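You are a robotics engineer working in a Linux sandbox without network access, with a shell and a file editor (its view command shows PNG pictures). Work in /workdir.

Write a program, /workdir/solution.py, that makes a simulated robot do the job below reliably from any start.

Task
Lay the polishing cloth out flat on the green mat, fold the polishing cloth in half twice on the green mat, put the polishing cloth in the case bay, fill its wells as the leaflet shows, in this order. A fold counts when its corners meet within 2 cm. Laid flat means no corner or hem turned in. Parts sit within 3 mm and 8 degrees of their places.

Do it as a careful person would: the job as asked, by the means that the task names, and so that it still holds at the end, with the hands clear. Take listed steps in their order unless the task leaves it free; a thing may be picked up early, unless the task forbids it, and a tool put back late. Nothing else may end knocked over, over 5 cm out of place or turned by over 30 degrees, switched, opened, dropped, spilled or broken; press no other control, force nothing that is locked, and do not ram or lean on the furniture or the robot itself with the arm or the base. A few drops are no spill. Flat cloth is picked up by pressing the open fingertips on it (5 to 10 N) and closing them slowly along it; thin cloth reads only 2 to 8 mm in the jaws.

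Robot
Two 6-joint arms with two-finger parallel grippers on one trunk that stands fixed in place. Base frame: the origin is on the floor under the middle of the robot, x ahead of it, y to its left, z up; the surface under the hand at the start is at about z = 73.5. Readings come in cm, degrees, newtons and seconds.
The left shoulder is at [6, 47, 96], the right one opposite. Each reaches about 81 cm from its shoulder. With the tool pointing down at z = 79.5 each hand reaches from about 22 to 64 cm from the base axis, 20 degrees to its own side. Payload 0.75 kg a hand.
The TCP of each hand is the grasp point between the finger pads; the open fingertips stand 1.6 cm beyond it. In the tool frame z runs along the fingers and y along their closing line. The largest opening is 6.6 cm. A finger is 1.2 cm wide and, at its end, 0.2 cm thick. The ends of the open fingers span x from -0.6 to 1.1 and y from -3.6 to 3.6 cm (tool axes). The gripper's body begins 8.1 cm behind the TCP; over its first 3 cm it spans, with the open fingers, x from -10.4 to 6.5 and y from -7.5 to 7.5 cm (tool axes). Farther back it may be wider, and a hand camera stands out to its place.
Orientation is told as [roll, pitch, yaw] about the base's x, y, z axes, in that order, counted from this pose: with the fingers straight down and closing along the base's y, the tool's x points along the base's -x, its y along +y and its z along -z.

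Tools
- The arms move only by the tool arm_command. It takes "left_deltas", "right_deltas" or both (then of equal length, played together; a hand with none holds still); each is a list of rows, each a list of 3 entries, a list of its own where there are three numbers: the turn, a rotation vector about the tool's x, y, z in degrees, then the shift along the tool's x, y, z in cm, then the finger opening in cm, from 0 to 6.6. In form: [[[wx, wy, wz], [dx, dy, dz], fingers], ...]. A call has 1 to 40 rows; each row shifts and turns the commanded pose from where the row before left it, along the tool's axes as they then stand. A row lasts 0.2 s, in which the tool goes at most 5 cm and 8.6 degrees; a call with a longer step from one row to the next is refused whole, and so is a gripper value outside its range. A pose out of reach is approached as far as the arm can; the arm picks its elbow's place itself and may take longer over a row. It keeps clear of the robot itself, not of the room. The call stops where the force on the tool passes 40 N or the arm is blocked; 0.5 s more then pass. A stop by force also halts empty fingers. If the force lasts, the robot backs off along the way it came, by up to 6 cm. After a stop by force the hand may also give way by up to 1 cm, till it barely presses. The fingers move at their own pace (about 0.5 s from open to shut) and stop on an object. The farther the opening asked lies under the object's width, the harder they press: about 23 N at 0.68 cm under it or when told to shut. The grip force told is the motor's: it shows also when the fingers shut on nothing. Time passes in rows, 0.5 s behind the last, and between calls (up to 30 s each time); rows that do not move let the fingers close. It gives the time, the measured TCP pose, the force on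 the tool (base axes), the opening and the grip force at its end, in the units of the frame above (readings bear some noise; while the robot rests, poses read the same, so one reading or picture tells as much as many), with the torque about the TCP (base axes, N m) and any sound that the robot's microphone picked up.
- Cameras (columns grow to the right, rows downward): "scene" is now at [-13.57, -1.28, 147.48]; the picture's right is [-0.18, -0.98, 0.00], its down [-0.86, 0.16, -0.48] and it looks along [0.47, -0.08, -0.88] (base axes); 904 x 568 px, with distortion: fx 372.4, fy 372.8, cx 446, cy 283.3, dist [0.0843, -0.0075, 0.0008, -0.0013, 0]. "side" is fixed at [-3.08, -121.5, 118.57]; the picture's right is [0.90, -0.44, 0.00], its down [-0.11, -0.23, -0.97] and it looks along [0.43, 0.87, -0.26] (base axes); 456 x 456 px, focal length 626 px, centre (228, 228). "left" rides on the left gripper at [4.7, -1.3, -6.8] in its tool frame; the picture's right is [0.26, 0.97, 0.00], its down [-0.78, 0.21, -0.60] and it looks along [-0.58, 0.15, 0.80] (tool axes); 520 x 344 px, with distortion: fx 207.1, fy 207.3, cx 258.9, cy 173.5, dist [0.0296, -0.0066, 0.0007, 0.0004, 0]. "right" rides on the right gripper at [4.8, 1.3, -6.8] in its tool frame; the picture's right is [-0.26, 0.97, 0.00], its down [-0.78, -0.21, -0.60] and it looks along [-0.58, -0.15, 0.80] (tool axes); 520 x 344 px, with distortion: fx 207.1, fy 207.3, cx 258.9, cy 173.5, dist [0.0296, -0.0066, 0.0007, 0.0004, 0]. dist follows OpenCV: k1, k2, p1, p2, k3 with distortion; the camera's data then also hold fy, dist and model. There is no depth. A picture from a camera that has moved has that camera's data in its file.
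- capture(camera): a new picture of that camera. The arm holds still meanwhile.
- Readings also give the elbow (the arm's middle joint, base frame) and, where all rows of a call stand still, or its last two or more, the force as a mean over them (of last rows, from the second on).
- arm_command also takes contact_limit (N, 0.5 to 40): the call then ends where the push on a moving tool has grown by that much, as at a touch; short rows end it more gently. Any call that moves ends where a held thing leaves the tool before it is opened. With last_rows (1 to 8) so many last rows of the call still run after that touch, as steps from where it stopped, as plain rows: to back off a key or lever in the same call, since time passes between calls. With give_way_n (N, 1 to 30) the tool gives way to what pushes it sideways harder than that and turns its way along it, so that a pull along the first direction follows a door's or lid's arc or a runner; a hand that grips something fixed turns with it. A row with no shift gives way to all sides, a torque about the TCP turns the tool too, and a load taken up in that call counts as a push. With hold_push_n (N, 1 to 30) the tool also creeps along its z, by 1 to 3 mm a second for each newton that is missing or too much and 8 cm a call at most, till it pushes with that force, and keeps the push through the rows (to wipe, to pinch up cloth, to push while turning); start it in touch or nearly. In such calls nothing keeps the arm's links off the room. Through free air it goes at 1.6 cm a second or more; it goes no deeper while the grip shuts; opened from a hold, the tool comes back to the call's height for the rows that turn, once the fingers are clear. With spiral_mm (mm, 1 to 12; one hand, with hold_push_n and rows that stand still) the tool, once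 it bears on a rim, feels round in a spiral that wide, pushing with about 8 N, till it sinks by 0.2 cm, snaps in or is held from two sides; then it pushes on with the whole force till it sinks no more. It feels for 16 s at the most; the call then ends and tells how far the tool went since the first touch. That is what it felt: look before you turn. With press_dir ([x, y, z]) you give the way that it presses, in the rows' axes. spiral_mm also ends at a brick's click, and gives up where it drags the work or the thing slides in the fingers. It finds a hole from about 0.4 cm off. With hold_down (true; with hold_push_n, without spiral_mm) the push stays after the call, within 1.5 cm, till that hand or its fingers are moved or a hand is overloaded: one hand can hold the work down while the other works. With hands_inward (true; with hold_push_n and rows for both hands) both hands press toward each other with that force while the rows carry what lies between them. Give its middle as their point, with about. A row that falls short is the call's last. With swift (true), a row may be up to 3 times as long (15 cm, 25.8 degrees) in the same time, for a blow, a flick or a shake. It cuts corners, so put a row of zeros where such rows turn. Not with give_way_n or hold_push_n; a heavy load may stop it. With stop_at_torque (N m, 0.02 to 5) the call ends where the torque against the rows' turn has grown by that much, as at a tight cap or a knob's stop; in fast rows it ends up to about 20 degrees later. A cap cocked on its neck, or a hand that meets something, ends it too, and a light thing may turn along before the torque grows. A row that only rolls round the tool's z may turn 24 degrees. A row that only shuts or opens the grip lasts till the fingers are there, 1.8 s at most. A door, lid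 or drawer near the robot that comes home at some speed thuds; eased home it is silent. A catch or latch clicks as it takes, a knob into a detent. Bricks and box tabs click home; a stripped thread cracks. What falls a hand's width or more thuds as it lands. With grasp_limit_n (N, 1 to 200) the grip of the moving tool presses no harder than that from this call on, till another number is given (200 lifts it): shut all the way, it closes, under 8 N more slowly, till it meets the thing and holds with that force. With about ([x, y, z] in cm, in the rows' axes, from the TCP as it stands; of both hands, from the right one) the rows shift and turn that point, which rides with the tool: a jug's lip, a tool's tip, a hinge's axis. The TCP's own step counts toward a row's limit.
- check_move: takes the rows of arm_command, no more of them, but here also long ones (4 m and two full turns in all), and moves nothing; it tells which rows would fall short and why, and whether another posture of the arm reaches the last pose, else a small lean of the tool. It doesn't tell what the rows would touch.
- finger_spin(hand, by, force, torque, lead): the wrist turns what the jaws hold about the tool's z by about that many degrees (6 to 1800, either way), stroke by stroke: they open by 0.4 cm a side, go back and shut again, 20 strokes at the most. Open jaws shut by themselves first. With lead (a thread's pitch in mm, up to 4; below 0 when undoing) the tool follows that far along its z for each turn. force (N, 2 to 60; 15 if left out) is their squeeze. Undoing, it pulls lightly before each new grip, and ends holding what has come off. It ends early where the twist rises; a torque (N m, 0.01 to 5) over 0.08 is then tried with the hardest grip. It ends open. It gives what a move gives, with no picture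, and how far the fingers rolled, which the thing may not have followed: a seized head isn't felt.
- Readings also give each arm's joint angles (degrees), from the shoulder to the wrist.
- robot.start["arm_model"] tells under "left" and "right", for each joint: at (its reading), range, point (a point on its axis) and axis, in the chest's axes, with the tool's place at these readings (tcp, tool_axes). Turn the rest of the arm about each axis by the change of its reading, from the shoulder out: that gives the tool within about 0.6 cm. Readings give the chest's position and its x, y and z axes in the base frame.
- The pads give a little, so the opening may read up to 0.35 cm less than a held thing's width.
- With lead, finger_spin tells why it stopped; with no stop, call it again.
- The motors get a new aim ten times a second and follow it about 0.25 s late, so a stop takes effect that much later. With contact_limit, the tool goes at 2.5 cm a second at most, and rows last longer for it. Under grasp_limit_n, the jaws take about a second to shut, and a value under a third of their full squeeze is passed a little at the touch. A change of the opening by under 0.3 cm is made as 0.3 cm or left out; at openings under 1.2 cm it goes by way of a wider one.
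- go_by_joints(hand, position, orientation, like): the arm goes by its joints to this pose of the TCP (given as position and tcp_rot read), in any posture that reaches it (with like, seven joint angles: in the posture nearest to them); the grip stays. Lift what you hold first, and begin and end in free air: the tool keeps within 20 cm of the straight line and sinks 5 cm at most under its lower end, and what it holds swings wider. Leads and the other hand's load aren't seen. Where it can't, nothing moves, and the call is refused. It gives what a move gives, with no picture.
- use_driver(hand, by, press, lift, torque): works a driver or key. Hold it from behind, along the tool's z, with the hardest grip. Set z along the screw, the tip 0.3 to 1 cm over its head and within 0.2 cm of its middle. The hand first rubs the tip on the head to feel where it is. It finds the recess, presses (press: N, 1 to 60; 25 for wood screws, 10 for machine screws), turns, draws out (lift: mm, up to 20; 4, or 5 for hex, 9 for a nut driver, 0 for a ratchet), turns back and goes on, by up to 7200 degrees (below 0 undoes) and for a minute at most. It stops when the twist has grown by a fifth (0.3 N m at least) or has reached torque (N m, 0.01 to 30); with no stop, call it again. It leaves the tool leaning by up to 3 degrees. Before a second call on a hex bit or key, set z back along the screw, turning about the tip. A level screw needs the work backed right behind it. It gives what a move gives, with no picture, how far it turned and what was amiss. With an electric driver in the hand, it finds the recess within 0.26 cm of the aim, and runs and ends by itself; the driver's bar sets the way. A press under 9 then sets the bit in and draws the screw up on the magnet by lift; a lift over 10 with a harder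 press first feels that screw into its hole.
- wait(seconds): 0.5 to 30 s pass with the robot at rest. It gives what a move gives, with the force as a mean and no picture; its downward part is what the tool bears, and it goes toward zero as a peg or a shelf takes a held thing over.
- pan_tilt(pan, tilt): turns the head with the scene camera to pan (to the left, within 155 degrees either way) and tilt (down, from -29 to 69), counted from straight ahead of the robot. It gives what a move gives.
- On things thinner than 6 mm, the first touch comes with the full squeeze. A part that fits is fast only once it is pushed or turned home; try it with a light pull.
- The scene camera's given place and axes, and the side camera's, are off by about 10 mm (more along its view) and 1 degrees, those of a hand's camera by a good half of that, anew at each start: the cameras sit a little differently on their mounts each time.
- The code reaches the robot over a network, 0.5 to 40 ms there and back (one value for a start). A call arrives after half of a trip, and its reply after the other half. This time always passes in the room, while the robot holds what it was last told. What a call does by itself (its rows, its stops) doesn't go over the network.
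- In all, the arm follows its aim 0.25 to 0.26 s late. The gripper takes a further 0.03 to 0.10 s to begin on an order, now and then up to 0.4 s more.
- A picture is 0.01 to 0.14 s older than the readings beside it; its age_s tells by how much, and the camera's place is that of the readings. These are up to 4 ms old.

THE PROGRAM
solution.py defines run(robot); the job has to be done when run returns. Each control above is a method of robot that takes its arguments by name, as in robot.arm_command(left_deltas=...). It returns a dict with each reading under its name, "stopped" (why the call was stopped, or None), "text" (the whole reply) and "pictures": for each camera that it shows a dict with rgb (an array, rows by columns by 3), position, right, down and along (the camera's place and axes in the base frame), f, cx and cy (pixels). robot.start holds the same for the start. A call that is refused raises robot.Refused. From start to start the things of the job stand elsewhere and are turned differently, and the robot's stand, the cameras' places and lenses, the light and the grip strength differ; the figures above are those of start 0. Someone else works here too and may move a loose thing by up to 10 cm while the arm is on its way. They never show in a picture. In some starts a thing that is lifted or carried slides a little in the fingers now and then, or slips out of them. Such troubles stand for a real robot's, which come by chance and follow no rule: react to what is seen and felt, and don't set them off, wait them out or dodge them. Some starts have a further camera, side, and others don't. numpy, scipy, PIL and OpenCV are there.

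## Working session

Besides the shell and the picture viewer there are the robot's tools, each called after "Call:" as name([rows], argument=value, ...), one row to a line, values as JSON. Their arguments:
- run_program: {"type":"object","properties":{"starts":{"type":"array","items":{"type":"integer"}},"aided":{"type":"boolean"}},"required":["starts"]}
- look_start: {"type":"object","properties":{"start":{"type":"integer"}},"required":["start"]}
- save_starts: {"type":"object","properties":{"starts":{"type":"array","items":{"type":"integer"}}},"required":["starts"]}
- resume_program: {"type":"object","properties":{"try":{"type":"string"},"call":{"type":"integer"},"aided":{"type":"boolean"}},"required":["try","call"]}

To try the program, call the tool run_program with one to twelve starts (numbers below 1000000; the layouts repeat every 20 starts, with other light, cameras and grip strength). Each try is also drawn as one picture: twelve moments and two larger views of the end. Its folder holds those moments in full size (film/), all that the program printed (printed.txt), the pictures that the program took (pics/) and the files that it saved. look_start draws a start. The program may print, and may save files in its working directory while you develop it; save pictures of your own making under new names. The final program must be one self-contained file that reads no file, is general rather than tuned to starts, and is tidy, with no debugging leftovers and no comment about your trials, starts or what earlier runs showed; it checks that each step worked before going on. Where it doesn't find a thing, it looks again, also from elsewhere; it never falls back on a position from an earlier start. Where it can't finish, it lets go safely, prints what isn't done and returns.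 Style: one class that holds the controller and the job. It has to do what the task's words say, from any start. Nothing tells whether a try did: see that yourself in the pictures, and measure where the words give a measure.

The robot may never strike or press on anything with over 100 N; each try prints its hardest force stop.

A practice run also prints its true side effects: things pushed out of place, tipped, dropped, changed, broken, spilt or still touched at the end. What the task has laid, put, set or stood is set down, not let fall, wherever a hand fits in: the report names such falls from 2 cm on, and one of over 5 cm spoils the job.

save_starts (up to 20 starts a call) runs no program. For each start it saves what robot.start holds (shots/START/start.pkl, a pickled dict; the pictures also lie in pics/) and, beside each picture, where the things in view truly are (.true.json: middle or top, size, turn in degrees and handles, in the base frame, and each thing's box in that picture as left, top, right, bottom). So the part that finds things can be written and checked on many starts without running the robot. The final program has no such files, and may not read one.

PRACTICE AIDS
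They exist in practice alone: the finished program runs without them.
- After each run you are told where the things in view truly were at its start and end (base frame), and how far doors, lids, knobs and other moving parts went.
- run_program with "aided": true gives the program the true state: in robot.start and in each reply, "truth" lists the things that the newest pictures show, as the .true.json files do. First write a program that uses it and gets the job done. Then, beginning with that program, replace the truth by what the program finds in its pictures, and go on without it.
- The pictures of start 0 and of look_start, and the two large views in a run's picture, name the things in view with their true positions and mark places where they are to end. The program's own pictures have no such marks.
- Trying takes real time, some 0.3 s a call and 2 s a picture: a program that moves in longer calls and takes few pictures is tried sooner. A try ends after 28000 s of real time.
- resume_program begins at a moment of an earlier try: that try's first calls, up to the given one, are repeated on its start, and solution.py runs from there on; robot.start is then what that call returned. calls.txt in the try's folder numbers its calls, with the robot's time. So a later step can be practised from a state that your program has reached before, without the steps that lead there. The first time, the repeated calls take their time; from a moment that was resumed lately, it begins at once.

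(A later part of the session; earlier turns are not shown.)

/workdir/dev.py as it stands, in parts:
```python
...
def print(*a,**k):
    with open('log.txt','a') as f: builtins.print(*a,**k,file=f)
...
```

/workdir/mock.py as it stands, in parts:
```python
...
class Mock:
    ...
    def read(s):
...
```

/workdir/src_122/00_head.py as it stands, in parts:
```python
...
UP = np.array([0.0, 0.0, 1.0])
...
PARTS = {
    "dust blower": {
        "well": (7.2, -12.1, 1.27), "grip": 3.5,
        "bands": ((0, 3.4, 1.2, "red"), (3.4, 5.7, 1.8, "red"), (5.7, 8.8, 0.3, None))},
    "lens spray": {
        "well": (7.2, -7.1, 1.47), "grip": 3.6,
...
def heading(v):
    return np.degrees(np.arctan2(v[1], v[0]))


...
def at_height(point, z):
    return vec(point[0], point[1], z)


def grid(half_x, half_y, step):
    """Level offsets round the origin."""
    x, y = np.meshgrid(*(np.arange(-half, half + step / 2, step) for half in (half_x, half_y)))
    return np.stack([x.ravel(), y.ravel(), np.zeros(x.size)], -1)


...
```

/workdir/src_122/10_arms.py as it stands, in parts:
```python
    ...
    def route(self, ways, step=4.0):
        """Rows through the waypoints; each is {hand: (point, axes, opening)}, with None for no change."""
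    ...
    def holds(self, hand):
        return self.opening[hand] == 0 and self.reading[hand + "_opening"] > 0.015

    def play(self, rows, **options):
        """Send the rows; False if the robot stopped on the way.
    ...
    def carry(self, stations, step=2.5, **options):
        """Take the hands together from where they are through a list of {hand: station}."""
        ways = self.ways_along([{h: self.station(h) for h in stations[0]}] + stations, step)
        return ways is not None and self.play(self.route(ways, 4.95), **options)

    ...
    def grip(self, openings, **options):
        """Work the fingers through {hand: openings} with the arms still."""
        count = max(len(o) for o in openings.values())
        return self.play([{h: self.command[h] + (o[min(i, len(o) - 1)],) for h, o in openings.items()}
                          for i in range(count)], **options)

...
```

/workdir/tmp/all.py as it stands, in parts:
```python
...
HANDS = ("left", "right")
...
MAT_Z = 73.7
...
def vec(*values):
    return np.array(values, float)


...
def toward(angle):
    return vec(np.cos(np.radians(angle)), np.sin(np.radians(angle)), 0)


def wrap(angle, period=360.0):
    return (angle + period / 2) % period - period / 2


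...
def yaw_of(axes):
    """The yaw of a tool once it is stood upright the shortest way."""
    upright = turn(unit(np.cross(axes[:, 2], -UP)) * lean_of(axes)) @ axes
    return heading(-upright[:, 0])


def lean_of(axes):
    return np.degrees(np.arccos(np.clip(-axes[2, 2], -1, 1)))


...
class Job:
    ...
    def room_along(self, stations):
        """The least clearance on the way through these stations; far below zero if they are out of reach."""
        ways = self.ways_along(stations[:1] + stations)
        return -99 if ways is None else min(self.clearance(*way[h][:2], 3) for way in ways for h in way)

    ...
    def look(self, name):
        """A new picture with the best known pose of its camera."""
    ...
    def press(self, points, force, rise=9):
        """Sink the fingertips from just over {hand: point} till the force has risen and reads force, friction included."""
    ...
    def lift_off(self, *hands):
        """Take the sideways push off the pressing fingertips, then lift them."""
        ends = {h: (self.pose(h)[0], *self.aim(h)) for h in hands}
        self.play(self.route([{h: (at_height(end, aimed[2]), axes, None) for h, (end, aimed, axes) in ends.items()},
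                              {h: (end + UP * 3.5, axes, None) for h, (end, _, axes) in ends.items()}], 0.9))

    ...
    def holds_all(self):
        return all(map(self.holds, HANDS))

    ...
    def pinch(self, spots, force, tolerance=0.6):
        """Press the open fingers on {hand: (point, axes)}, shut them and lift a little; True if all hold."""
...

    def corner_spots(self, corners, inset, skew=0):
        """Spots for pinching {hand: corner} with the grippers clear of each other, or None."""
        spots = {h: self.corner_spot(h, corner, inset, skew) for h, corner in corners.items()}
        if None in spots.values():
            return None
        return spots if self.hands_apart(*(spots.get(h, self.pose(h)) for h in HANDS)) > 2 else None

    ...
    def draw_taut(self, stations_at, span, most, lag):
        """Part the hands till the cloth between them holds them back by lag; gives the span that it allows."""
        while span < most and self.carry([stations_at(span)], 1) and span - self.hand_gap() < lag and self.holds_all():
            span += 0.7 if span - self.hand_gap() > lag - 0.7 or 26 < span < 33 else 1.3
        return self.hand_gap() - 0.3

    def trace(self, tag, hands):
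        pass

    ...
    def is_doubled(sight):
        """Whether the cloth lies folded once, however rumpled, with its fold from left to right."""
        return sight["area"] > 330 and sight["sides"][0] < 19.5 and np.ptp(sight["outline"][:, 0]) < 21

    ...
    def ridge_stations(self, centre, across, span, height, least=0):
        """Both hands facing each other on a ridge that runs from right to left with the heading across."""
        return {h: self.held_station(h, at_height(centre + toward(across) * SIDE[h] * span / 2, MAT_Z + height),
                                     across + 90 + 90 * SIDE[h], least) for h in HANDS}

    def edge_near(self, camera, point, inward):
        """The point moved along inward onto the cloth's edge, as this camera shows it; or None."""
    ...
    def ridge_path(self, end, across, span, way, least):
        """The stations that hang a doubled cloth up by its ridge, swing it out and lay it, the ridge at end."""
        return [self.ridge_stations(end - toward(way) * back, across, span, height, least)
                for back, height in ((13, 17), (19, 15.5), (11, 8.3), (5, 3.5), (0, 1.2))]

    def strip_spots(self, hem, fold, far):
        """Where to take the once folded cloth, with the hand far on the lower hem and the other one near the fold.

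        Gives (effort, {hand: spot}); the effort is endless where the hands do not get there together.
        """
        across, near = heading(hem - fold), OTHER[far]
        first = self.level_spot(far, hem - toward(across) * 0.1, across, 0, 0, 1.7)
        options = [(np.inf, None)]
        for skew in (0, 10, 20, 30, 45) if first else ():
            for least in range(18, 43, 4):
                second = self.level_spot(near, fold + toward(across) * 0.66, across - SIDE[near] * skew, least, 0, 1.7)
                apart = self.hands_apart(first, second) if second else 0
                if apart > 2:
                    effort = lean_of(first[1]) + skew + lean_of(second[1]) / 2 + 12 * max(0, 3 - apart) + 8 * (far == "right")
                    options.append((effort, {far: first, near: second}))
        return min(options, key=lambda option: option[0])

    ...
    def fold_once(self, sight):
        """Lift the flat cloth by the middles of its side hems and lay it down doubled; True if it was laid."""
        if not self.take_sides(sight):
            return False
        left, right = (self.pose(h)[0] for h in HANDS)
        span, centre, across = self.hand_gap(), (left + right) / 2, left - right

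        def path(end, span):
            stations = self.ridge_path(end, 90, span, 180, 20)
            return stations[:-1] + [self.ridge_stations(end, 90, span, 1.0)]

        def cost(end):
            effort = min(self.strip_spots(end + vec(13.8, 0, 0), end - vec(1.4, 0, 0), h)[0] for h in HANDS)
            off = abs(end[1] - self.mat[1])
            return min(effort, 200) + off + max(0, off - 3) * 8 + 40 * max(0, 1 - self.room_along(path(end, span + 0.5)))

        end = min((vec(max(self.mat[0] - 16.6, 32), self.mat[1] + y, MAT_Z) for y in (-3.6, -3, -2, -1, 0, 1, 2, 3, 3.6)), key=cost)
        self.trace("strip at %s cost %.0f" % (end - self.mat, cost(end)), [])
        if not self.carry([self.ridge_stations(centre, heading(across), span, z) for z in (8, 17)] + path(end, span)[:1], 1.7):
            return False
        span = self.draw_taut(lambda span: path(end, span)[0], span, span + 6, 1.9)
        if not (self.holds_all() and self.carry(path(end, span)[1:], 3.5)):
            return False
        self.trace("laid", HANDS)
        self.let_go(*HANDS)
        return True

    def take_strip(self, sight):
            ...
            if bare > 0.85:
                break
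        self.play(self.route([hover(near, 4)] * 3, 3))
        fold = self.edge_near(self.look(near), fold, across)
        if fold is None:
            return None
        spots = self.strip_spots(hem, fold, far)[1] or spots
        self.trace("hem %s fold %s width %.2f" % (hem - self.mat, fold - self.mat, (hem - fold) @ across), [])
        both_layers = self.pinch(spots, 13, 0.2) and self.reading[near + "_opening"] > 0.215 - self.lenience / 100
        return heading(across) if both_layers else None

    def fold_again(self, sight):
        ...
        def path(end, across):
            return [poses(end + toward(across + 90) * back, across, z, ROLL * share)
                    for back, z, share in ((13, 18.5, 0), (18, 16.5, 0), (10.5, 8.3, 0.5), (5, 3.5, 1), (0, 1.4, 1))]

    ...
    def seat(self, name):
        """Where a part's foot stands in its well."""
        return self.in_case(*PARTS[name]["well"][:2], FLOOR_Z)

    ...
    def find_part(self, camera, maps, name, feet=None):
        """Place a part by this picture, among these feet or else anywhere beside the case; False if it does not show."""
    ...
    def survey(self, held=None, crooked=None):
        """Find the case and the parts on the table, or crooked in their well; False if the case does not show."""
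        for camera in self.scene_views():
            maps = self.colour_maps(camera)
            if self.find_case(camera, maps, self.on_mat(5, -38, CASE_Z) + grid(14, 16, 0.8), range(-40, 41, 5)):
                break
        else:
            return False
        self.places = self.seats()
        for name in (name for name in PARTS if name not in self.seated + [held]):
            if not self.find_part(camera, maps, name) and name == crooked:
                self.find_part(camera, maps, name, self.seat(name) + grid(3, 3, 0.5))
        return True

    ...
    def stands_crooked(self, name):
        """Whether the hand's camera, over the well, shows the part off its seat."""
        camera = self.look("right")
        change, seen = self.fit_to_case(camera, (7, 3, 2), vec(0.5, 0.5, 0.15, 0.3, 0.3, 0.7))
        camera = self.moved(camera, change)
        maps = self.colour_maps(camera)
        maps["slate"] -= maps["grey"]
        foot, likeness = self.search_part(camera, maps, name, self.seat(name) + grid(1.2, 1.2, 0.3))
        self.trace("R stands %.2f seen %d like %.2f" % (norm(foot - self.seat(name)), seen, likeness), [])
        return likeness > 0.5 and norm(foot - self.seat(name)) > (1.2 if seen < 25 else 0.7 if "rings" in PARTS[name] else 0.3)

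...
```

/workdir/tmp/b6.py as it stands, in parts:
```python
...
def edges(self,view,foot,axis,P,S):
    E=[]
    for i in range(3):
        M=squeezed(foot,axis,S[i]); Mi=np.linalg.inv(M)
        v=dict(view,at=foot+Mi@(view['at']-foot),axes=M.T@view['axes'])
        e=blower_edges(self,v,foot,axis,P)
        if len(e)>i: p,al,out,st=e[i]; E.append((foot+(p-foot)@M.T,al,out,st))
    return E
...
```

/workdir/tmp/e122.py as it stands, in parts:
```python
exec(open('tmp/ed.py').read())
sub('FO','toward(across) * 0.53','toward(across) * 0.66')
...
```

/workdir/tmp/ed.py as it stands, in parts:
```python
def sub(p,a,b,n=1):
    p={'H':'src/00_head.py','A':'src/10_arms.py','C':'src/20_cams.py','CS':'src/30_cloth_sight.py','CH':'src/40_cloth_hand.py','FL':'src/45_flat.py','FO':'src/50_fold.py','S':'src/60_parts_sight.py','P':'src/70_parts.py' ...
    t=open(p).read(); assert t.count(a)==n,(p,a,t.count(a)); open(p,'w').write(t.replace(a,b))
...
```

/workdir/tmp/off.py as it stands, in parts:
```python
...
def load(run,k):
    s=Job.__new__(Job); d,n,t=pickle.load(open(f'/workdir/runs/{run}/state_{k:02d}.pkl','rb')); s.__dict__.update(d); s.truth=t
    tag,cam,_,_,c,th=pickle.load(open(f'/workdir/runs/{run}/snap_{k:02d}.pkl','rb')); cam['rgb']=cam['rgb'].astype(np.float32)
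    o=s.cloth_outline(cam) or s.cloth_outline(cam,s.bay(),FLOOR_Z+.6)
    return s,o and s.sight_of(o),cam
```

```bash
cd /workdir && cat src/70_parts.py; sed -n '/MEET True/,$p' runs/123_start863/log.txt | grep -a -v "case seen\|^\[[0-9]*\] \(lens\|dusting\|swab\|grease\)" | cut -c1-230 | head -40
```

```text
    # ------------------------------------------------------ filling the wells

    @staticmethod
    def tips_on(name, foot, axes):
        """Where the fingertips are when a tool with these axes holds a part that stands at foot."""
        return foot + UP * (PARTS[name]["grip"] + 0.8 * -axes[2, 2]) + axes[:, 2] * 0.8

    @staticmethod
    def width_of(name):
        return 2 * max(radius for _, _, radius, _ in PARTS[name]["bands"])

    def grasp_axes(self, name, foot, lean, spare):
        """The tool's axes, with this lean, that hold the part at foot best clear of the others; or None."""
        options = []
        for change in range(-100, 101, 10):
            axes = tool_axes(self.bearing("right", foot) + change, lean)
            tips = self.tips_on(name, foot, axes)
            if all(self.reaches("right", tips + UP * z, axes) for z in (-1, 4)):
                room = self.clearance(tips, axes, self.width_of(name) + spare, [name])
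                options.append((min(room, spare / 2) - abs(change) / 100, axes))
        return max(options, key=lambda option: option[0])[1] if options else None

    def part_from_hand(self, name, reach):
        """Place a part anew by the right hand's picture; False if it is not within reach of where it was."""
        camera = self.look("right")
        foot, likeness = self.search_part(camera, self.colour_maps(camera), name,
                                          self.places[name][0] + grid(reach, reach, 0.3))
        self.trace("%s seen %.2f moved %s" % (name, likeness, foot - self.places[name][0]), [])
        if likeness > 0.4:
            self.places[name] = (foot, UP)
        return likeness > 0.4

    def take_part(self, name):
        """Grip a standing part with the lean that its well needs, and lift it; False if it is not held."""
        hand, part = "right", PARTS[name]
        lean = next((lean for lean in range(0, 46, 3) if self.grasp_axes(name, self.seat(name) + UP, lean, 1) is not None), None)
        axes = None if lean is None else self.grasp_axes(name, self.places[name][0], lean, 2)
        if axes is None:
            return False
        over = part["bands"][-1][1] - part["grip"] + 1.6
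        opening = self.width_of(name) + 2

        def tips(height):
            return self.tips_on(name, self.places[name][0], axes) + UP * height

        self.approach({hand: (at_height(tips(0), TRAVEL_Z - 2), axes)}, OPEN)
        axes = self.grasp_axes(name, self.places[name][0], lean, 2) if self.part_from_hand(name, 4) else None
        if axes is None:
            return False
        self.approach({hand: (tips(over + 0.8), axes)}, opening)
        self.steer({hand: (tips(over), axes)})
        if not self.part_from_hand(name, 1.5):
            return False
        for height in np.r_[np.arange(over - 0.5, 0.3, -1.1), 0.2, 0]:
            self.steer({hand: (tips(height), axes)})
        self.trace("at part, off %s" % (self.pose(hand)[0] - tips(0)), [hand])
        self.grip({hand: [0, 0, 0]})
        point, turned = self.pose(hand)
        foot, upright = turned.T @ (self.places[name][0] - point), turned.T @ UP
        upright = unit(upright * vec(1, 0, 1))
        self.held = (foot * vec(1, 0, 1), upright)
        self.move(hand, at_height(self.aim(hand)[0], TRAVEL_Z - 3 + part["grip"]), step=2.5)
        self.trace("lifted", [hand])
        del self.places[name]
        self.lean = lean
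        return self.holds_part(name)

    def holds_part(self, name):
        if self.reading["right_opening"] < self.width_of(name) * 0.6:
            self.held = None
        return self.held is not None

    def held_place(self):
        point, axes = self.pose("right")
        return point + axes @ self.held[0], axes @ self.held[1]

    def holding_pose(self, foot, axes):
        """The hand's pose, near these axes, that holds the part upright with its foot there."""
        axis = axes @ self.held[1]
        axes = turn(unit(np.cross(axis, UP)) * np.degrees(np.arccos(np.clip(axis[2], -1, 1)))) @ axes
        return foot - axes @ self.held[0], axes

    def hold_over(self, seat, heights, axes):
        for height in heights:
            self.steer({"right": self.holding_pose(seat + UP * (WELL_DEPTH + height), axes)})

    def lower_into(self, seat):
        """Lower the held part into its well till it meets something; gives how high over its seat it then is.

        The joints stick and slip under small corrections but repeat a whole stroke well, so the stroke
        is rehearsed over the well till it ends at its middle, and only then carried through.
        """
        hand, mark = "right", seat + UP * (WELL_DEPTH + 0.55)
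        end, axes = self.aim(hand)
        end = end + mark - self.held_place()[0]
        out = self.bearing(hand, seat)
        aside = UP * 2.4 - toward(out) * 0.9 + toward(out + 90) * 1.1

        def stroke(depth):
            self.play(self.route([{hand: (point, axes, None)} for point in
                                  (end + UP * 2, end + aside, end + aside, end + UP * 1.6, end - UP * depth)], 0.55))

        log = []
        for count in range(6):
            stroke(0)
            miss = self.held_place()[0] - mark
            log.append("%s F%.0f" % (miss.round(2), self.reading["right_ft_force"][2]))
            end = end - miss * (1 if count < 2 else 0.6)
            if norm(miss[:2]) < 0.08 and count:
                break
        free, end = self.reading[hand + "_ft_force"][2], end - toward(out) * 0.14  # the wrist trails outward
        stroke(1.1)
        for count in range(11):
            miss, push = self.held_place()[0] - seat, self.reading[hand + "_ft_force"][2] - free
            log.append("%s F%.0f" % (miss.round(2), self.reading["right_ft_force"][2]))
            on_rim = miss[2] > WELL_DEPTH - 0.45
            if count > 4 if on_rim else push > 7:
                break
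            shift = UP * np.clip((push - 4) / 12, -0.3, 0.3) - unit(at_height(miss, 0)) * 0.25 if on_rim else -UP * 0.4
            self.move(hand, self.aim(hand)[0] + shift)
        self.trace("lowered " + " ".join(log), [])
        return self.held_place()[0][2] - seat[2]

    def has_room(self, name, point, axes):
        """Whether the hand, holding that part, gets to this pose clear of the other parts."""
        return self.reaches("right", point, axes, 1) and self.clearance(point, axes, self.width_of(name), [name]) > -0.3

    def aim_at_well(self, name):
        """Bring the held part down over its well, looking three times; False if it is lost or cannot be aimed."""
        hand, seat = "right", self.seat(name)
        axes = self.grasp_axes(name, seat + UP, self.lean, 1.2)
        if axes is None:
            return False
        point = at_height(self.holding_pose(seat, axes)[0], TRAVEL_Z - 3 + PARTS[name]["grip"]) - toward(yaw_of(axes)) * 2
        high = self.leaning(hand, point, yaw_of(axes), self.lean)
        self.approach({hand: (point, axes if high is None else high)}, 0)
        if not (self.holds_part(name) and self.look_at_case((16, 8, 3, 2), (1, 1, 0.5, 1.2, 1.2, 1.5), name)):
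            return False
        self.debug(name, "high")
        point, upright = self.holding_pose(seat, axes)
        if norm(rotvec(upright @ axes.T)) > 12 and not self.has_room(name, point, upright):
            return False
        self.move(hand, point + UP * (WELL_DEPTH + 6), upright, step=2)
        self.hold_over(seat, (5, 4.5), axes)
        if not self.look_at_case((7, 3, 2), (0.5, 0.5, 0.15, 0.3, 0.3, 0.7), name, 0.25):
            return False
        self.hold_over(seat, (3.3, 2.4), axes)
        seen = self.look_at_case((3, 2), (0.2, 0.2, 0, 0, 0, 0.3), name, 0.25)
        self.debug(name, "low")
        return seen and self.holds_part(name)

    def insert_part(self, name):
        """Stand the held part in its well and let go; False if it is lost or does not go in."""
        for _ in range(3):
            if self.aim_at_well(name) and self.lower_into(self.seat(name)) < 0.8 and self.holds_part(name):
                self.release_part()
                return True
            self.rise()
            if not self.holds_part(name):
                break
            self.survey(name)
        return False

    def stand_back(self, name, home):
        """Stand the held part where it was, or on the mat if the hand has no room there."""
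        poses = [self.holding_pose(foot, tool_axes(self.bearing("right", foot) + change, self.lean))
                 for foot in (home, self.on_mat(-8, -11), self.on_mat(2, -11)) for change in (0, 30, -30, 60)]
        point, axes = next((pose for pose in poses if self.has_room(name, *pose)), poses[0])
        self.approach({"right": (point + UP * 2.5, axes)}, None)
        for height in (1.5, 0.7, 0.2, -0.1, -0.2):
            self.steer({"right": (point + UP * height, axes)})
        self.release_part()

    def rise(self):
        start, turned = self.pose("right")
        for height in (0.5, 1.5, 3, 5):
            self.steer({"right": (start + UP * height, turned)})
        self.move("right", self.aim("right")[0] + UP * 4)

    def release_part(self):
        self.grip({"right": [self.reading["right_opening"] + 1.3] * 2})
        self.held = None
        self.rise()
R MEET True
[679] case 0.96 seen 270 [  5.71 -36.22   2.  ] yaw 0.4 t=837.1
[679] dust blower 0.69 [ -9.36 -24.49  -0.2 ] t=837.1
[679] green filter 0.85 [-17.79 -26.84  -0.2 ] t=837.1
[679] red filter 0.79 [-18.45 -38.09  -0.2 ] t=837.1
[681] dust blower seen 0.62 moved [-0.4   0.07  0.  ] t=840.8
[684] dust blower seen 0.60 moved [0.15 0.04 0.  ] t=843.2
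[692] at part, off [-0.11  0.01 -0.09] t=849.3 | r at [ -9.7 -24.4   3.2] lag [-0.2 -0.  -0.8] yaw 44 lean 0 F [0.1, -0.2, 2.2] op 5.6 gf 0.1
[694] lifted t=852.3 | r at [-10.2 -24.8  14.2] lag [0.3 0.4 0.6] yaw 44 lean 2 F [-0.1, -0.9, -5.6] op 2.97 gf 27.0
[696] blower 0.81 foot [-0.17 -0.09  3.46] axis [-0.01  0.02 -1.  ] t=854.9
[700] blower 0.79 foot [-0.16 -0.08  3.45] axis [-0.01  0.02 -1.  ] t=857.6
[703] blower 0.79 foot [-0.16 -0.09  3.45] axis [-0.01  0.02 -1.  ] t=859.3
[713] lowered [ 0.    0.03 -0.16] F2 [-0.28 -0.04 -0.21] F2 [ 0.29 -0.02  0.34] F2 [ 0.   -0.05  0.05] F3 [ 0.22 -0.12  1.85] F9 [ 0.34 -0.14  1.83] F8 [ 0.35 -0.16  1.83] F7 [ 0.27 -0.18  1.86] F6 [ 0.15 -0.19  1.9 ] F7 [ 0.01 -0
[720] case 0.96 seen 275 [  5.7  -36.22   2.  ] yaw 0.4 t=887.5
[720] green filter 0.85 [-17.77 -26.84  -0.2 ] t=887.5
[720] red filter 0.79 [-18.45 -38.09  -0.2 ] t=887.5
[722] blower 0.78 foot [-0.14 -0.11  3.42] axis [-0.01  0.02 -1.  ] t=891.0
[726] blower 0.79 foot [-0.12 -0.1   3.42] axis [-0.01  0.02 -1.  ] t=893.7
[729] blower 0.81 foot [-0.12 -0.09  3.43] axis [-0.02  0.02 -1.  ] t=895.3
[739] lowered [-0.35  0.08 -0.32] F2 [0.11 0.01 0.11] F3 [ 0.05 -0.07  0.02] F2 [-0.02  0.03 -0.13] F3 [-0.01 -0.16  1.8 ] F9 [ 0.04 -0.16  1.8 ] F8 [ 0.04 -0.15  1.8 ] F5 [ 0.05 -0.14  1.8 ] F7 [ 0.08 -0.14  1.79] F6 [ 0.13 -0.12
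[746] case 0.96 seen 270 [  5.7  -36.21   2.  ] yaw 0.4 t=924.4
[746] green filter 0.85 [-17.78 -26.82  -0.2 ] t=924.4
[746] red filter 0.79 [-18.45 -38.09  -0.2 ] t=924.4
[748] blower 0.76 foot [ 0.19 -0.46  3.86] axis [-0.08  0.11 -0.99] t=927.8
[752] blower 0.78 foot [ 0.22 -0.46  3.87] axis [-0.09  0.11 -0.99] t=930.6
[755] blower 0.78 foot [ 0.22 -0.47  3.88] axis [-0.09  0.11 -0.99] t=932.3
[765] lowered [-0.19  0.17 -0.1 ] F3 [-0.15 -0.06 -0.16] F3 [0.11 0.02 0.11] F2 [-0.07 -0.02 -0.16] F3 [ 0.04 -0.04  1.22] F3 [ 0.16 -0.05  1.05] F3 [ 0.18 -0.06  0.56] F2 [ 0.17 -0.03  0.18] F3 [ 0.19 -0.04  0.06] F7 [ 0.21 -0.04
[772] R stands 0.12 seen 85 like 0.78 t=959.2
R part dust blower True 125s
[774] case 0.91 seen 232 [  5.7  -36.22   2.  ] yaw 0.4 t=962.3
[774] green filter 0.85 [-17.79 -26.84  -0.2 ] t=962.3
[774] red filter 0.79 [-18.45 -38.09  -0.2 ] t=962.3
[787] at part, off [-0.19  0.   -0.09] t=973.3 | r at [-11.8 -33.9   3.3] lag [ 0.1 -0.  -0.6] yaw 35 lean 0 F [-2.0, -0.6, 2.9] op 4.79 gf 0.0
[789] lifted t=976.2 | r at [-12.2 -34.4  14.5] lag [0.5 0.4 0.4] yaw 35 lean 2 F [-0.2, -0.1, -5.1] op 2.66 gf 26.9
[791] held 0.64 change [-0.    0.01 -0.05  0.5 ] t=978.5
[795] held 0.66 change [0. 0. 0. 0.] t=981.6
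[798] held 0.69 change [ 0.05  0.02 -0.05  0.  ] t=983.4
[807] lowered [-0.32  0.25 -0.2 ] F3 [-0.17  0.05 -0.24] F2 [0.05 0.03 0.01] F1 [0.09 0.17 1.27] F2 [0.09 0.16 1.04] F2 [0.08 0.16 0.77] F3 [0.07 0.17 0.44] F3 [0.09 0.17 0.26] F6 [0.14 0.16 0.23] F11 t=1000.9
[814] R stands 0.28 seen 51 like 0.77 t=1006.5
R part lens spray True 47s
```

```bash
cd /workdir && cat tmp/off.py; for r in runs/*; do grep -a -B1 -A1 "R stands" $r/log.txt 2>/dev/null | grep -a -B2 "^R part dust\|\] case 0" | grep -a "R stands" | head -1 | awk -v r=$r '{if($4>0.17)print r,$4,$6,$8}'; done | head -20
cat > tmp/sk.py <<'EOF'
import sys; sys.path.insert(0,'/workdir')
exec(open('/workdir/tmp/off.py').read())
import builtins
for run,k in (('123_start870',5),('123_start861',17),('123_start865',7),('122_start854',2),('123_start871',5),('123_start867',7)):
    s=load(run,k); s=s[0] if isinstance(s,tuple) else s
    builtins.print(run,s.mat)
    for th in (0,10,20):
        out=[]
        for y in (-3.6,-2,-1,0,1,2,3.6):
            end=vec(max(s.mat[0]-16.6,32)+15*np.sin(np.radians(th)),s.mat[1]+y,MAT_Z)
            e,sp=min((s.strip_spots(end+toward(th)*13.8,end-toward(th)*1.4,h) for h in HANDS),key=lambda o:o[0])
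            st=s.ridge_path(end,90+th,28,180+th,20); st=st[:-1]+[s.ridge_stations(end,90+th,28,1.0)]
            room=s.room_along(st)
            if sp is None: out.append('%4.1f: none r%.1f'%(y,room)); continue
            far,nr=sp; out.append('%4.1f: %s e%.0f sk%.0f l%.0f r%.1f'%(y,nr[0],e,wrap(yaw_of(sp[nr][1])-th),lean_of(sp[nr][1]),room))
        builtins.print('  th',th,' | '.join(out))
EOF
time python3 tmp/sk.py; grep -n "def room_along" -A14 src/*.py; grep -a -h "strip at" runs/123_*/log.txt | head -30
```

```text
import sys; sys.path.insert(0,'/workdir')
import os; os.chdir('/workdir/tmp/mock')
from dev import *
from builtins import print
def load(run,k):
    s=Job.__new__(Job); d,n,t=pickle.load(open(f'/workdir/runs/{run}/state_{k:02d}.pkl','rb')); s.__dict__.update(d); s.truth=t
    tag,cam,_,_,c,th=pickle.load(open(f'/workdir/runs/{run}/snap_{k:02d}.pkl','rb')); cam['rgb']=cam['rgb'].astype(np.float32)
    o=s.cloth_outline(cam) or s.cloth_outline(cam,s.bay(),FLOOR_Z+.6)
    return s,o and s.sight_of(o),cam
runs/123_start860 0.30 86 0.80
123_start870 [42.97  9.13 73.7 ]
  th 0 -3.6: r e15 sk0 l26 r-0.7 | -2.0: r e14 sk0 l28 r-0.3 | -1.0: r e22 sk10 l24 r-0.3 |  0.0: r e27 sk10 l34 r0.1 |  1.0: r e34 sk20 l28 r-0.1 |  2.0: r e38 sk20 l36 r0.4 |  3.6: r e48 sk30 l36 r1.8
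  th 10 -3.6: r e17 sk0 l26 r-0.9 | -2.0: r e12 sk0 l24 r-0.3 | -1.0: r e15 sk0 l30 r-0.3 |  0.0: r e24 sk10 l28 r0.1 |  1.0: r e27 sk10 l34 r0.7 |  2.0: r e36 sk20 l32 r1.5 |  3.6: r e41 sk20 l42 r3.0
  th 20 -3.6: r e17 sk0 l26 r-0.7 | -2.0: r e13 sk0 l22 r0.3 | -1.0: r e14 sk0 l28 r1.0 |  0.0: r e16 sk0 l32 r1.7 |  1.0: r e20 sk0 l40 r-99.0 |  2.0: r e28 sk10 l36 r-99.0 |  3.6: r e39 sk20 l38 r-99.0
123_start861 [51.77 16.26 73.7 ]
  th 0 -3.6: r e37 sk20 l34 r0.5 | -2.0: r e47 sk30 l34 r1.1 | -1.0: r e50 sk30 l40 r1.8 |  0.0: r e62 sk45 l34 r2.7 |  1.0: r e65 sk45 l40 r3.6 |  2.0: none r4.5 |  3.6: none r6.0
  th 10 -3.6: r e30 sk10 l40 r2.9 | -2.0: r e39 sk20 l38 r3.4 | -1.0: r e48 sk30 l36 r3.7 |  0.0: r e51 sk30 l42 r4.2 |  1.0: r e65 sk45 l40 r4.7 |  2.0: none r5.4 |  3.6: none r-99.0
  th 20 -3.6: r e27 sk10 l34 r-99.0 | -2.0: r e38 sk20 l36 r-99.0 | -1.0: r e41 sk20 l42 r-99.0 |  0.0: r e51 sk30 l42 r-99.0 |  1.0: none r-99.0 |  2.0: none r-99.0 |  3.6: none r-99.0
123_start865 [55.66 15.55 73.7 ]
  th 0 -3.6: r e42 sk20 l40 r1.2 | -2.0: r e50 sk30 l40 r2.4 | -1.0: r e63 sk45 l36 r3.3 |  0.0: r e66 sk45 l42 r4.3 |  1.0: none r5.2 |  2.0: none r6.1 |  3.6: none r7.0
  th 10 -3.6: r e42 sk20 l36 r1.4 | -2.0: r e49 sk30 l38 r-99.0 | -1.0: r e65 sk45 l40 r-99.0 |  0.0: none r-99.0 |  1.0: none r-99.0 |  2.0: none r-99.0 |  3.6: none r-99.0
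  th 20 -3.6: r e37 sk10 l42 r-99.0 | -2.0: r e53 sk30 l42 r-99.0 | -1.0: none r-99.0 |  0.0: none r-99.0 |  1.0: none r-99.0 |  2.0: none r-99.0 |  3.6: none r-99.0
122_start854 [45.41 15.37 73.7 ]
  th 0 -3.6: r e34 sk20 l28 r-0.3 | -2.0: r e45 sk30 l30 r0.7 | -1.0: r e48 sk30 l36 r0.9 |  0.0: r e61 sk45 l32 r0.7 |  1.0: r e63 sk45 l36 r1.0 |  2.0: r e66 sk45 l42 r1.6 |  3.6: none r2.9
  th 10 -3.6: r e26 sk10 l32 r-0.5 | -2.0: r e37 sk20 l34 r0.7 | -1.0: r e40 sk20 l40 r0.9 |  0.0: r e49 sk30 l38 r1.1 |  1.0: r e63 sk45 l36 r1.5 |  2.0: r e65 sk45 l40 r1.8 |  3.6: none r3.2
  th 20 -3.6: r e19 sk0 l38 r-0.1 | -2.0: r e29 sk10 l38 r-99.0 | -1.0: r e38 sk20 l36 r-99.0 |  0.0: r e41 sk20 l42 r-99.0 |  1.0: r e51 sk30 l42 r-99.0 |  2.0: none r-99.0 |  3.6: none r-99.0
123_start871 [48.35  9.75 73.7 ]
  th 0 -3.6: r e17 sk0 l26 r5.5 | -2.0: r e23 sk10 l26 r6.5 | -1.0: r e25 sk10 l30 r7.2 |  0.0: r e33 sk20 l26 r8.0 |  1.0: r e36 sk20 l32 r8.6 |  2.0: r e45 sk30 l30 r9.2 |  3.6: r e50 sk30 l40 r9.9
  th 10 -3.6: r e17 sk0 l26 r4.4 | -2.0: r e13 sk0 l26 r5.7 | -1.0: r e20 sk0 l40 r6.6 |  0.0: r e25 sk10 l30 r7.4 |  1.0: r e30 sk10 l40 r8.2 |  2.0: r e37 sk20 l34 r8.5 |  3.6: r e48 sk30 l36 r9.1
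  th 20 -3.6: r e17 sk0 l26 r3.8 | -2.0: r e12 sk0 l24 r5.3 | -1.0: r e15 sk0 l30 r6.2 |  0.0: r e18 sk0 l36 r7.0 |  1.0: r e27 sk10 l34 r-99.0 |  2.0: r e30 sk10 l40 r-99.0 |  3.6: r e40 sk20 l40 r-99.0
123_start867 [52.52 -4.48 73.7 ]
  th 0 -3.6: l e21 sk0 l22 r-0.6 | -2.0: l e23 sk0 l26 r-0.7 | -1.0: l e27 sk0 l26 r-0.7 |  0.0: l e31 sk0 l30 r-0.3 |  1.0: l e37 sk0 l34 r0.6 |  2.0: l e41 sk0 l38 r1.6 |  3.6: l e53 sk0 l42 r3.1
  th 10 -3.6: l e45 sk-10 l34 r1.0 | -2.0: l e51 sk-10 l38 r2.0 | -1.0: l e44 sk0 l38 r2.6 |  0.0: l e53 sk0 l42 r3.2 |  1.0: l e63 sk0 l42 r3.8 |  2.0: none r4.4 |  3.6: none r5.5
  th 20 -3.6: l e86 sk-30 l42 r3.1 | -2.0: none r4.3 | -1.0: none r4.8 |  0.0: none r5.4 |  1.0: none r6.0 |  2.0: none r6.6 |  3.6: none r7.5
src/10_arms.py:235:    def room_along(self, stations):
src/10_arms.py-236-        """The least clearance on the way through these stations; far below zero if they are out of reach."""
src/10_arms.py-237-        ways = self.ways_along(stations[:1] + stations)
src/10_arms.py-238-        return -99 if ways is None else min(self.clearance(*way[h][:2], 3) for way in ways for h in way)
src/10_arms.py-239-
src/10_arms.py-240-    def carry(self, stations, step=2.5, **options):
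src/10_arms.py-241-        """Take the hands together from where they are through a list of {hand: station}."""
src/10_arms.py-242-        ways = self.ways_along([{h: self.station(h) for h in stations[0]}] + stations, step)
src/10_arms.py-243-        return ways is not None and self.play(self.route(ways, 4.95), **options)
src/10_arms.py-244-
src/10_arms.py-245-    def approach(self, poses, opening):
src/10_arms.py-246-        """Go over everything on the table to {hand: (point, axes)}."""
src/10_arms.py-247-        start = {h: self.station(h) for h in poses}
src/10_arms.py-248-        end = {h: self.station(h, *poses[h]) for h in poses}
src/10_arms.py-249-        stations = [start]
[135] strip at [-16.6   0.    0. ] cost 13 t=165.2
[480] strip at [-16.6  -2.    0. ] cost 49 t=588.4
[1033] strip at [-16.6  -2.    0. ] cost 48 t=1333.0
[118] strip at [-13.23  -3.     0.  ] cost 16 t=144.0
[444] strip at [-12.48   0.     0.  ] cost 13 t=546.1
[592] strip at [-12.48   0.     0.  ] cost 13 t=725.6
[107] strip at [-16.6   3.    0. ] cost 26 t=145.4
[250] strip at [-16.6   3.    0. ] cost 26 t=317.0
[212] strip at [-16.6  -3.    0. ] cost 50 t=276.1
[110] strip at [-15.3   0.    0. ] cost 13 t=138.1
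[236] strip at [-16.6  -1.    0. ] cost 28 t=306.9
[393] strip at [-16.6  -1.    0. ] cost 26 t=495.7
[605] strip at [-16.6  -1.    0. ] cost 31 t=769.7
[703] strip at [-16.6  -1.    0. ] cost 26 t=903.6
[171] strip at [-13.27   3.     0.  ] cost 18 t=223.1
[110] strip at [-12.8   3.    0. ] cost 26 t=136.0
[588] strip at [-12.8   3.    0. ] cost 26 t=692.8
[757] strip at [-12.8   3.    0. ] cost 26 t=888.7
[155] strip at [-10.97   3.     0.  ] cost 49 t=200.6
[401] strip at [-10.97   3.     0.  ] cost 50 t=505.2
[518] strip at [-10.97   3.     0.  ] cost 50 t=652.2
[650] strip at [-10.97   3.     0.  ] cost 50 t=809.8
[803] strip at [-10.97   3.     0.  ] cost 50 t=994.8
[160] strip at [-16.35  -3.     0.  ] cost 18 t=204.8
[412] strip at [-16.35  -3.     0.  ] cost 18 t=512.3
[951] strip at [-16.35  -3.     0.  ] cost 16 t=1185.0
real	0m12.361s
user	0m11.927s
sys	0m0.239s
```

```bash
cd /workdir && python3 - <<'EOF'
exec(open('tmp/ed.py').read())
# parts
sub('S','''            if not self.find_part(camera, maps, name) and name == crooked:
                self.find_part(camera, maps, name, self.seat(name) + grid(3, 3, 0.5))
''','''            if not (name == crooked and self.find_part(camera, maps, name, self.seat(name) + grid(3, 3, 0.5))):
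                self.find_part(camera, maps, name)
''')
sub('S','0.7 if "rings" in PARTS[name] else 0.3)','0.7 if "rings" in PARTS[name] else 0.45)')
# fold 1: may turn the strip
sub('FO','''        def path(end, span):
            stations = self.ridge_path(end, 90, span, 180, 20)
            return stations[:-1] + [self.ridge_stations(end, 90, span, 1.0)]

        def cost(end):
            effort = min(self.strip_spots(end + vec(13.8, 0, 0), end - vec(1.4, 0, 0), h)[0] for h in HANDS)
            off = abs(end[1] - self.mat[1])
            return min(effort, 200) + off + max(0, off - 3) * 8 + 40 * max(0, 1 - self.room_along(path(end, span + 0.5)))

        end = min((vec(max(self.mat[0] - 16.6, 32), self.mat[1] + y, MAT_Z) for y in (-3.6, -3, -2, -1, 0, 1, 2, 3, 3.6)), key=cost)
        self.trace("strip at %s cost %.0f" % (end - self.mat, cost(end)), [])
        if not self.carry([self.ridge_stations(centre, heading(across), span, z) for z in (8, 17)] + path(end, span)[:1], 1.7):
            return False
        span = self.draw_taut(lambda span: path(end, span)[0], span, span + 6, 1.9)
        if not (self.holds_all() and self.carry(path(end, span)[1:], 3.5)):
''','''        def path(place, span):
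            end, way = place
            stations = self.ridge_path(end, way + 90, span, way + 180, 20)
            return stations[:-1] + [self.ridge_stations(end, way + 90, span, 1.0)]

        def cost(place):
            end, way = place
            effort = min(self.strip_spots(end + toward(way) * 13.8, end - toward(way) * 1.4, h)[0] for h in HANDS)
            off, room = abs(end[1] - self.mat[1]), self.room_along(path(place, span + 0.5))
            return min(effort, 200) + way * 0.8 + off + max(0, off - 3) * 8 + 40 * max(0, 1 - room)

        place = min(((vec(max(self.mat[0] - 16.6, 32) + way / 4, self.mat[1] + y, MAT_Z), way)
                     for way in (0, 10, 15, 20) for y in (-3.6, -3, -2, -1, 0, 1, 2, 3, 3.6)), key=cost)
        self.trace("R strip at %s %d cost %.0f" % ((place[0] - self.mat)[:2].round(1), place[1], cost(place)), [])
        if not self.carry([self.ridge_stations(centre, heading(across), span, z) for z in (8, 17)] + path(place, span)[:1], 1.7):
            return False
        span = self.draw_taut(lambda span: path(place, span)[0], span, span + 6, 1.9)
        if not (self.holds_all() and self.carry(path(place, span)[1:], 3.5)):
''')
sub('FO','''        """Lift the flat cloth by the middles of its side hems and lay it down doubled; True if it was laid."""
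''','''        """Lift the flat cloth by the middles of its side hems and lay it down doubled; True if it was laid.

        It is laid, turned a little if need be, where both hands can take it squarely for the second fold.
        """
''')
sub('FO','for skew in (0, 10, 20, 30, 45) if first','for skew in (0, 5, 10, 15, 20, 30, 45) if first')
sub('FO','effort = lean_of(first[1]) + skew + lean_of','effort = lean_of(first[1]) + 2 * skew + lean_of')
sub('FO','fold + toward(across) * 0.66,','fold + toward(across) * FOLD_INSET,')
sub('FO','''        both_layers = self.pinch(spots, 13, 0.2) and self.reading[near + "_opening"] > 0.215 - self.lenience / 100
        return heading(across) if both_layers else None
''','''        return heading(across) if self.pinch_strip(spots, {far: hem, near: fold}, across) else None

    def pinch_strip(self, spots, edges, across):
        """Pinch the strip at its lower hem and at its fold, the {hand: edge} in that order; True if both hold well.

        At the fold the jaws have to get both layers. A pinch that does not is smoothed out and made anew.
        """
        (far, near), missing = edges, spots
        for count in range(4):
            self.pinch(missing, 13, 0.2)
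            layers = {far: self.holds(far), near: self.holds(near) and self.reading[near + "_opening"] > 0.215 - self.lenience / 100}
            missing = {h: spots[h] for h in spots if not layers[h]}
            if not missing or count == 3:
                return not missing
            for h, (point, axes) in missing.items():
                inset = -0.25 if h == far else FOLD_INSET + (-0.05 if self.holds(h) else 0.12)
                if self.holds(h):
                    self.smooth_pinch(h, point)
                self.play(self.route([{h: (point + UP * 4, axes, 4.3)}] * 3, 3))
                edge = self.edge_near(self.look(h), edges[h], across)
                if edge is None:
                    return False
                self.trace("R again %s %.2f" % (h[0], (edge - edges[h]) @ across), [])
                missing[h] = at_height(edge + across * inset, point[2]), axes
''')
sub('CH','''    def corner_spots(self, corners''','''    def smooth_pinch(self, hand, point):
        """Press the fingertips back on the point where they pinched and open them, which draws the ridge flat."""
        self.press({hand: point}, 12)
        self.grip({hand: [1.4, 2.8, 4.3, 4.3]})
        self.lift_off(hand)

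    def corner_spots(self, corners''')
sub('FL','np.ptp(sight["outline"][:, 0]) < 21','np.ptp(sight["outline"][:, 0]) < 26.5')
EOF
grep -n "INSET" src/00_head.py; grep -n "def holds\b" -A4 src/*.py; grep -n "def grip" -A8 src/10_arms.py; cat vw2.py | head -30
```

```text
36:INSET, TIP_INSET = 1.1, 0.65        # how far from its tip a corner is pinched: to drag, and to hang a hem flat
src/10_arms.py:144:    def holds(self, hand):
src/10_arms.py-145-        return self.opening[hand] == 0 and self.reading[hand + "_opening"] > 0.015
src/10_arms.py-146-
src/10_arms.py-147-    def play(self, rows, **options):
src/10_arms.py-148-        """Send the rows; False if the robot stopped on the way.
71:    def gripper_boxes(opening):
72-        fingers = np.array([[[-half, opening / 2, top], [half, opening / 2 + thick, top + 1.65]]
73-                            for half, thick, top in ((1.1, 0.9, -1.65), (1.6, 1.6, -3.3), (2.1, 2.3, -4.95), (2.6, 3, -6.6))])
74-        return np.concatenate([BODY, fingers])
75-
76-    def off_gripper(self, points, pose, opening):
77-        """How far each of the points is from a gripper in this pose."""
78-        boxes, local = self.gripper_boxes(opening), (points - pose[0]) @ pose[1]
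79-        local[:, 1] = np.abs(local[:, 1])
--
257:    def grip(self, openings, **options):
258-        """Work the fingers through {hand: openings} with the arms still."""
259-        count = max(len(o) for o in openings.values())
260-        return self.play([{h: self.command[h] + (o[min(i, len(o) - 1)],) for h, o in openings.items()}
261-                          for i in range(count)], **options)
262-
263-    def parking(self, hand):
264-        return self.shoulder[hand] + vec(18, 0, 8), tool_axes(-10 * SIDE[hand])
265-
# python3 vw2.py cols size RUN[:from-to] ... : wide top views with the action that follows
import sys,glob,cv2,numpy as np,re
cols,S=int(sys.argv[1]),int(sys.argv[2]); ims=[]
for r in sys.argv[3:]:
    r,*k=r.split(':')
    for d in sorted(glob.glob(f'runs/{r}*')):
        acts={}; n=None
        for l in open(d+'/log.txt'):
            m=re.search(r'SNAP (\d+)',l)
            if m: n=int(m.group(1))
            elif l.startswith('R ') and n is not None and n not in acts: acts[n]=l.split()[1].split('@')[0]
        tops=sorted(glob.glob(d+'/top_*.png'))
        if k: a,b=k[0].split('-'); tops=tops[int(a):int(b)+1]
        for f in tops:
            i=int(f[-6:-4]); im=cv2.resize(cv2.imread(f)[20:400,70:545],(S*5//4,S),interpolation=cv2.INTER_AREA); cv2.putText(im,d.split('start')[1]+' %d>%s'%(i,acts.get(i,'')),(3,12),0,.42,(0,255,255)); ims.append(im)
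ims+=[ims[0]*0]*(-len(ims)%cols); cv2.imwrite('tmp/m.png',np.vstack([np.hstack(ims[i:i+cols]) for i in range(0,len(ims),cols)]))
```

```bash
cd /workdir && python3 vw2.py 8 190 123_start865:8-15 123_start870:6-9 123_start870:22-29 123_start861:18-21 123_start871:7-12 123_start869:5-10 123_start870:12-12 123_start870:15-15 123_start867:20-20 123_start871:31-31
```

```text
(no output)
```

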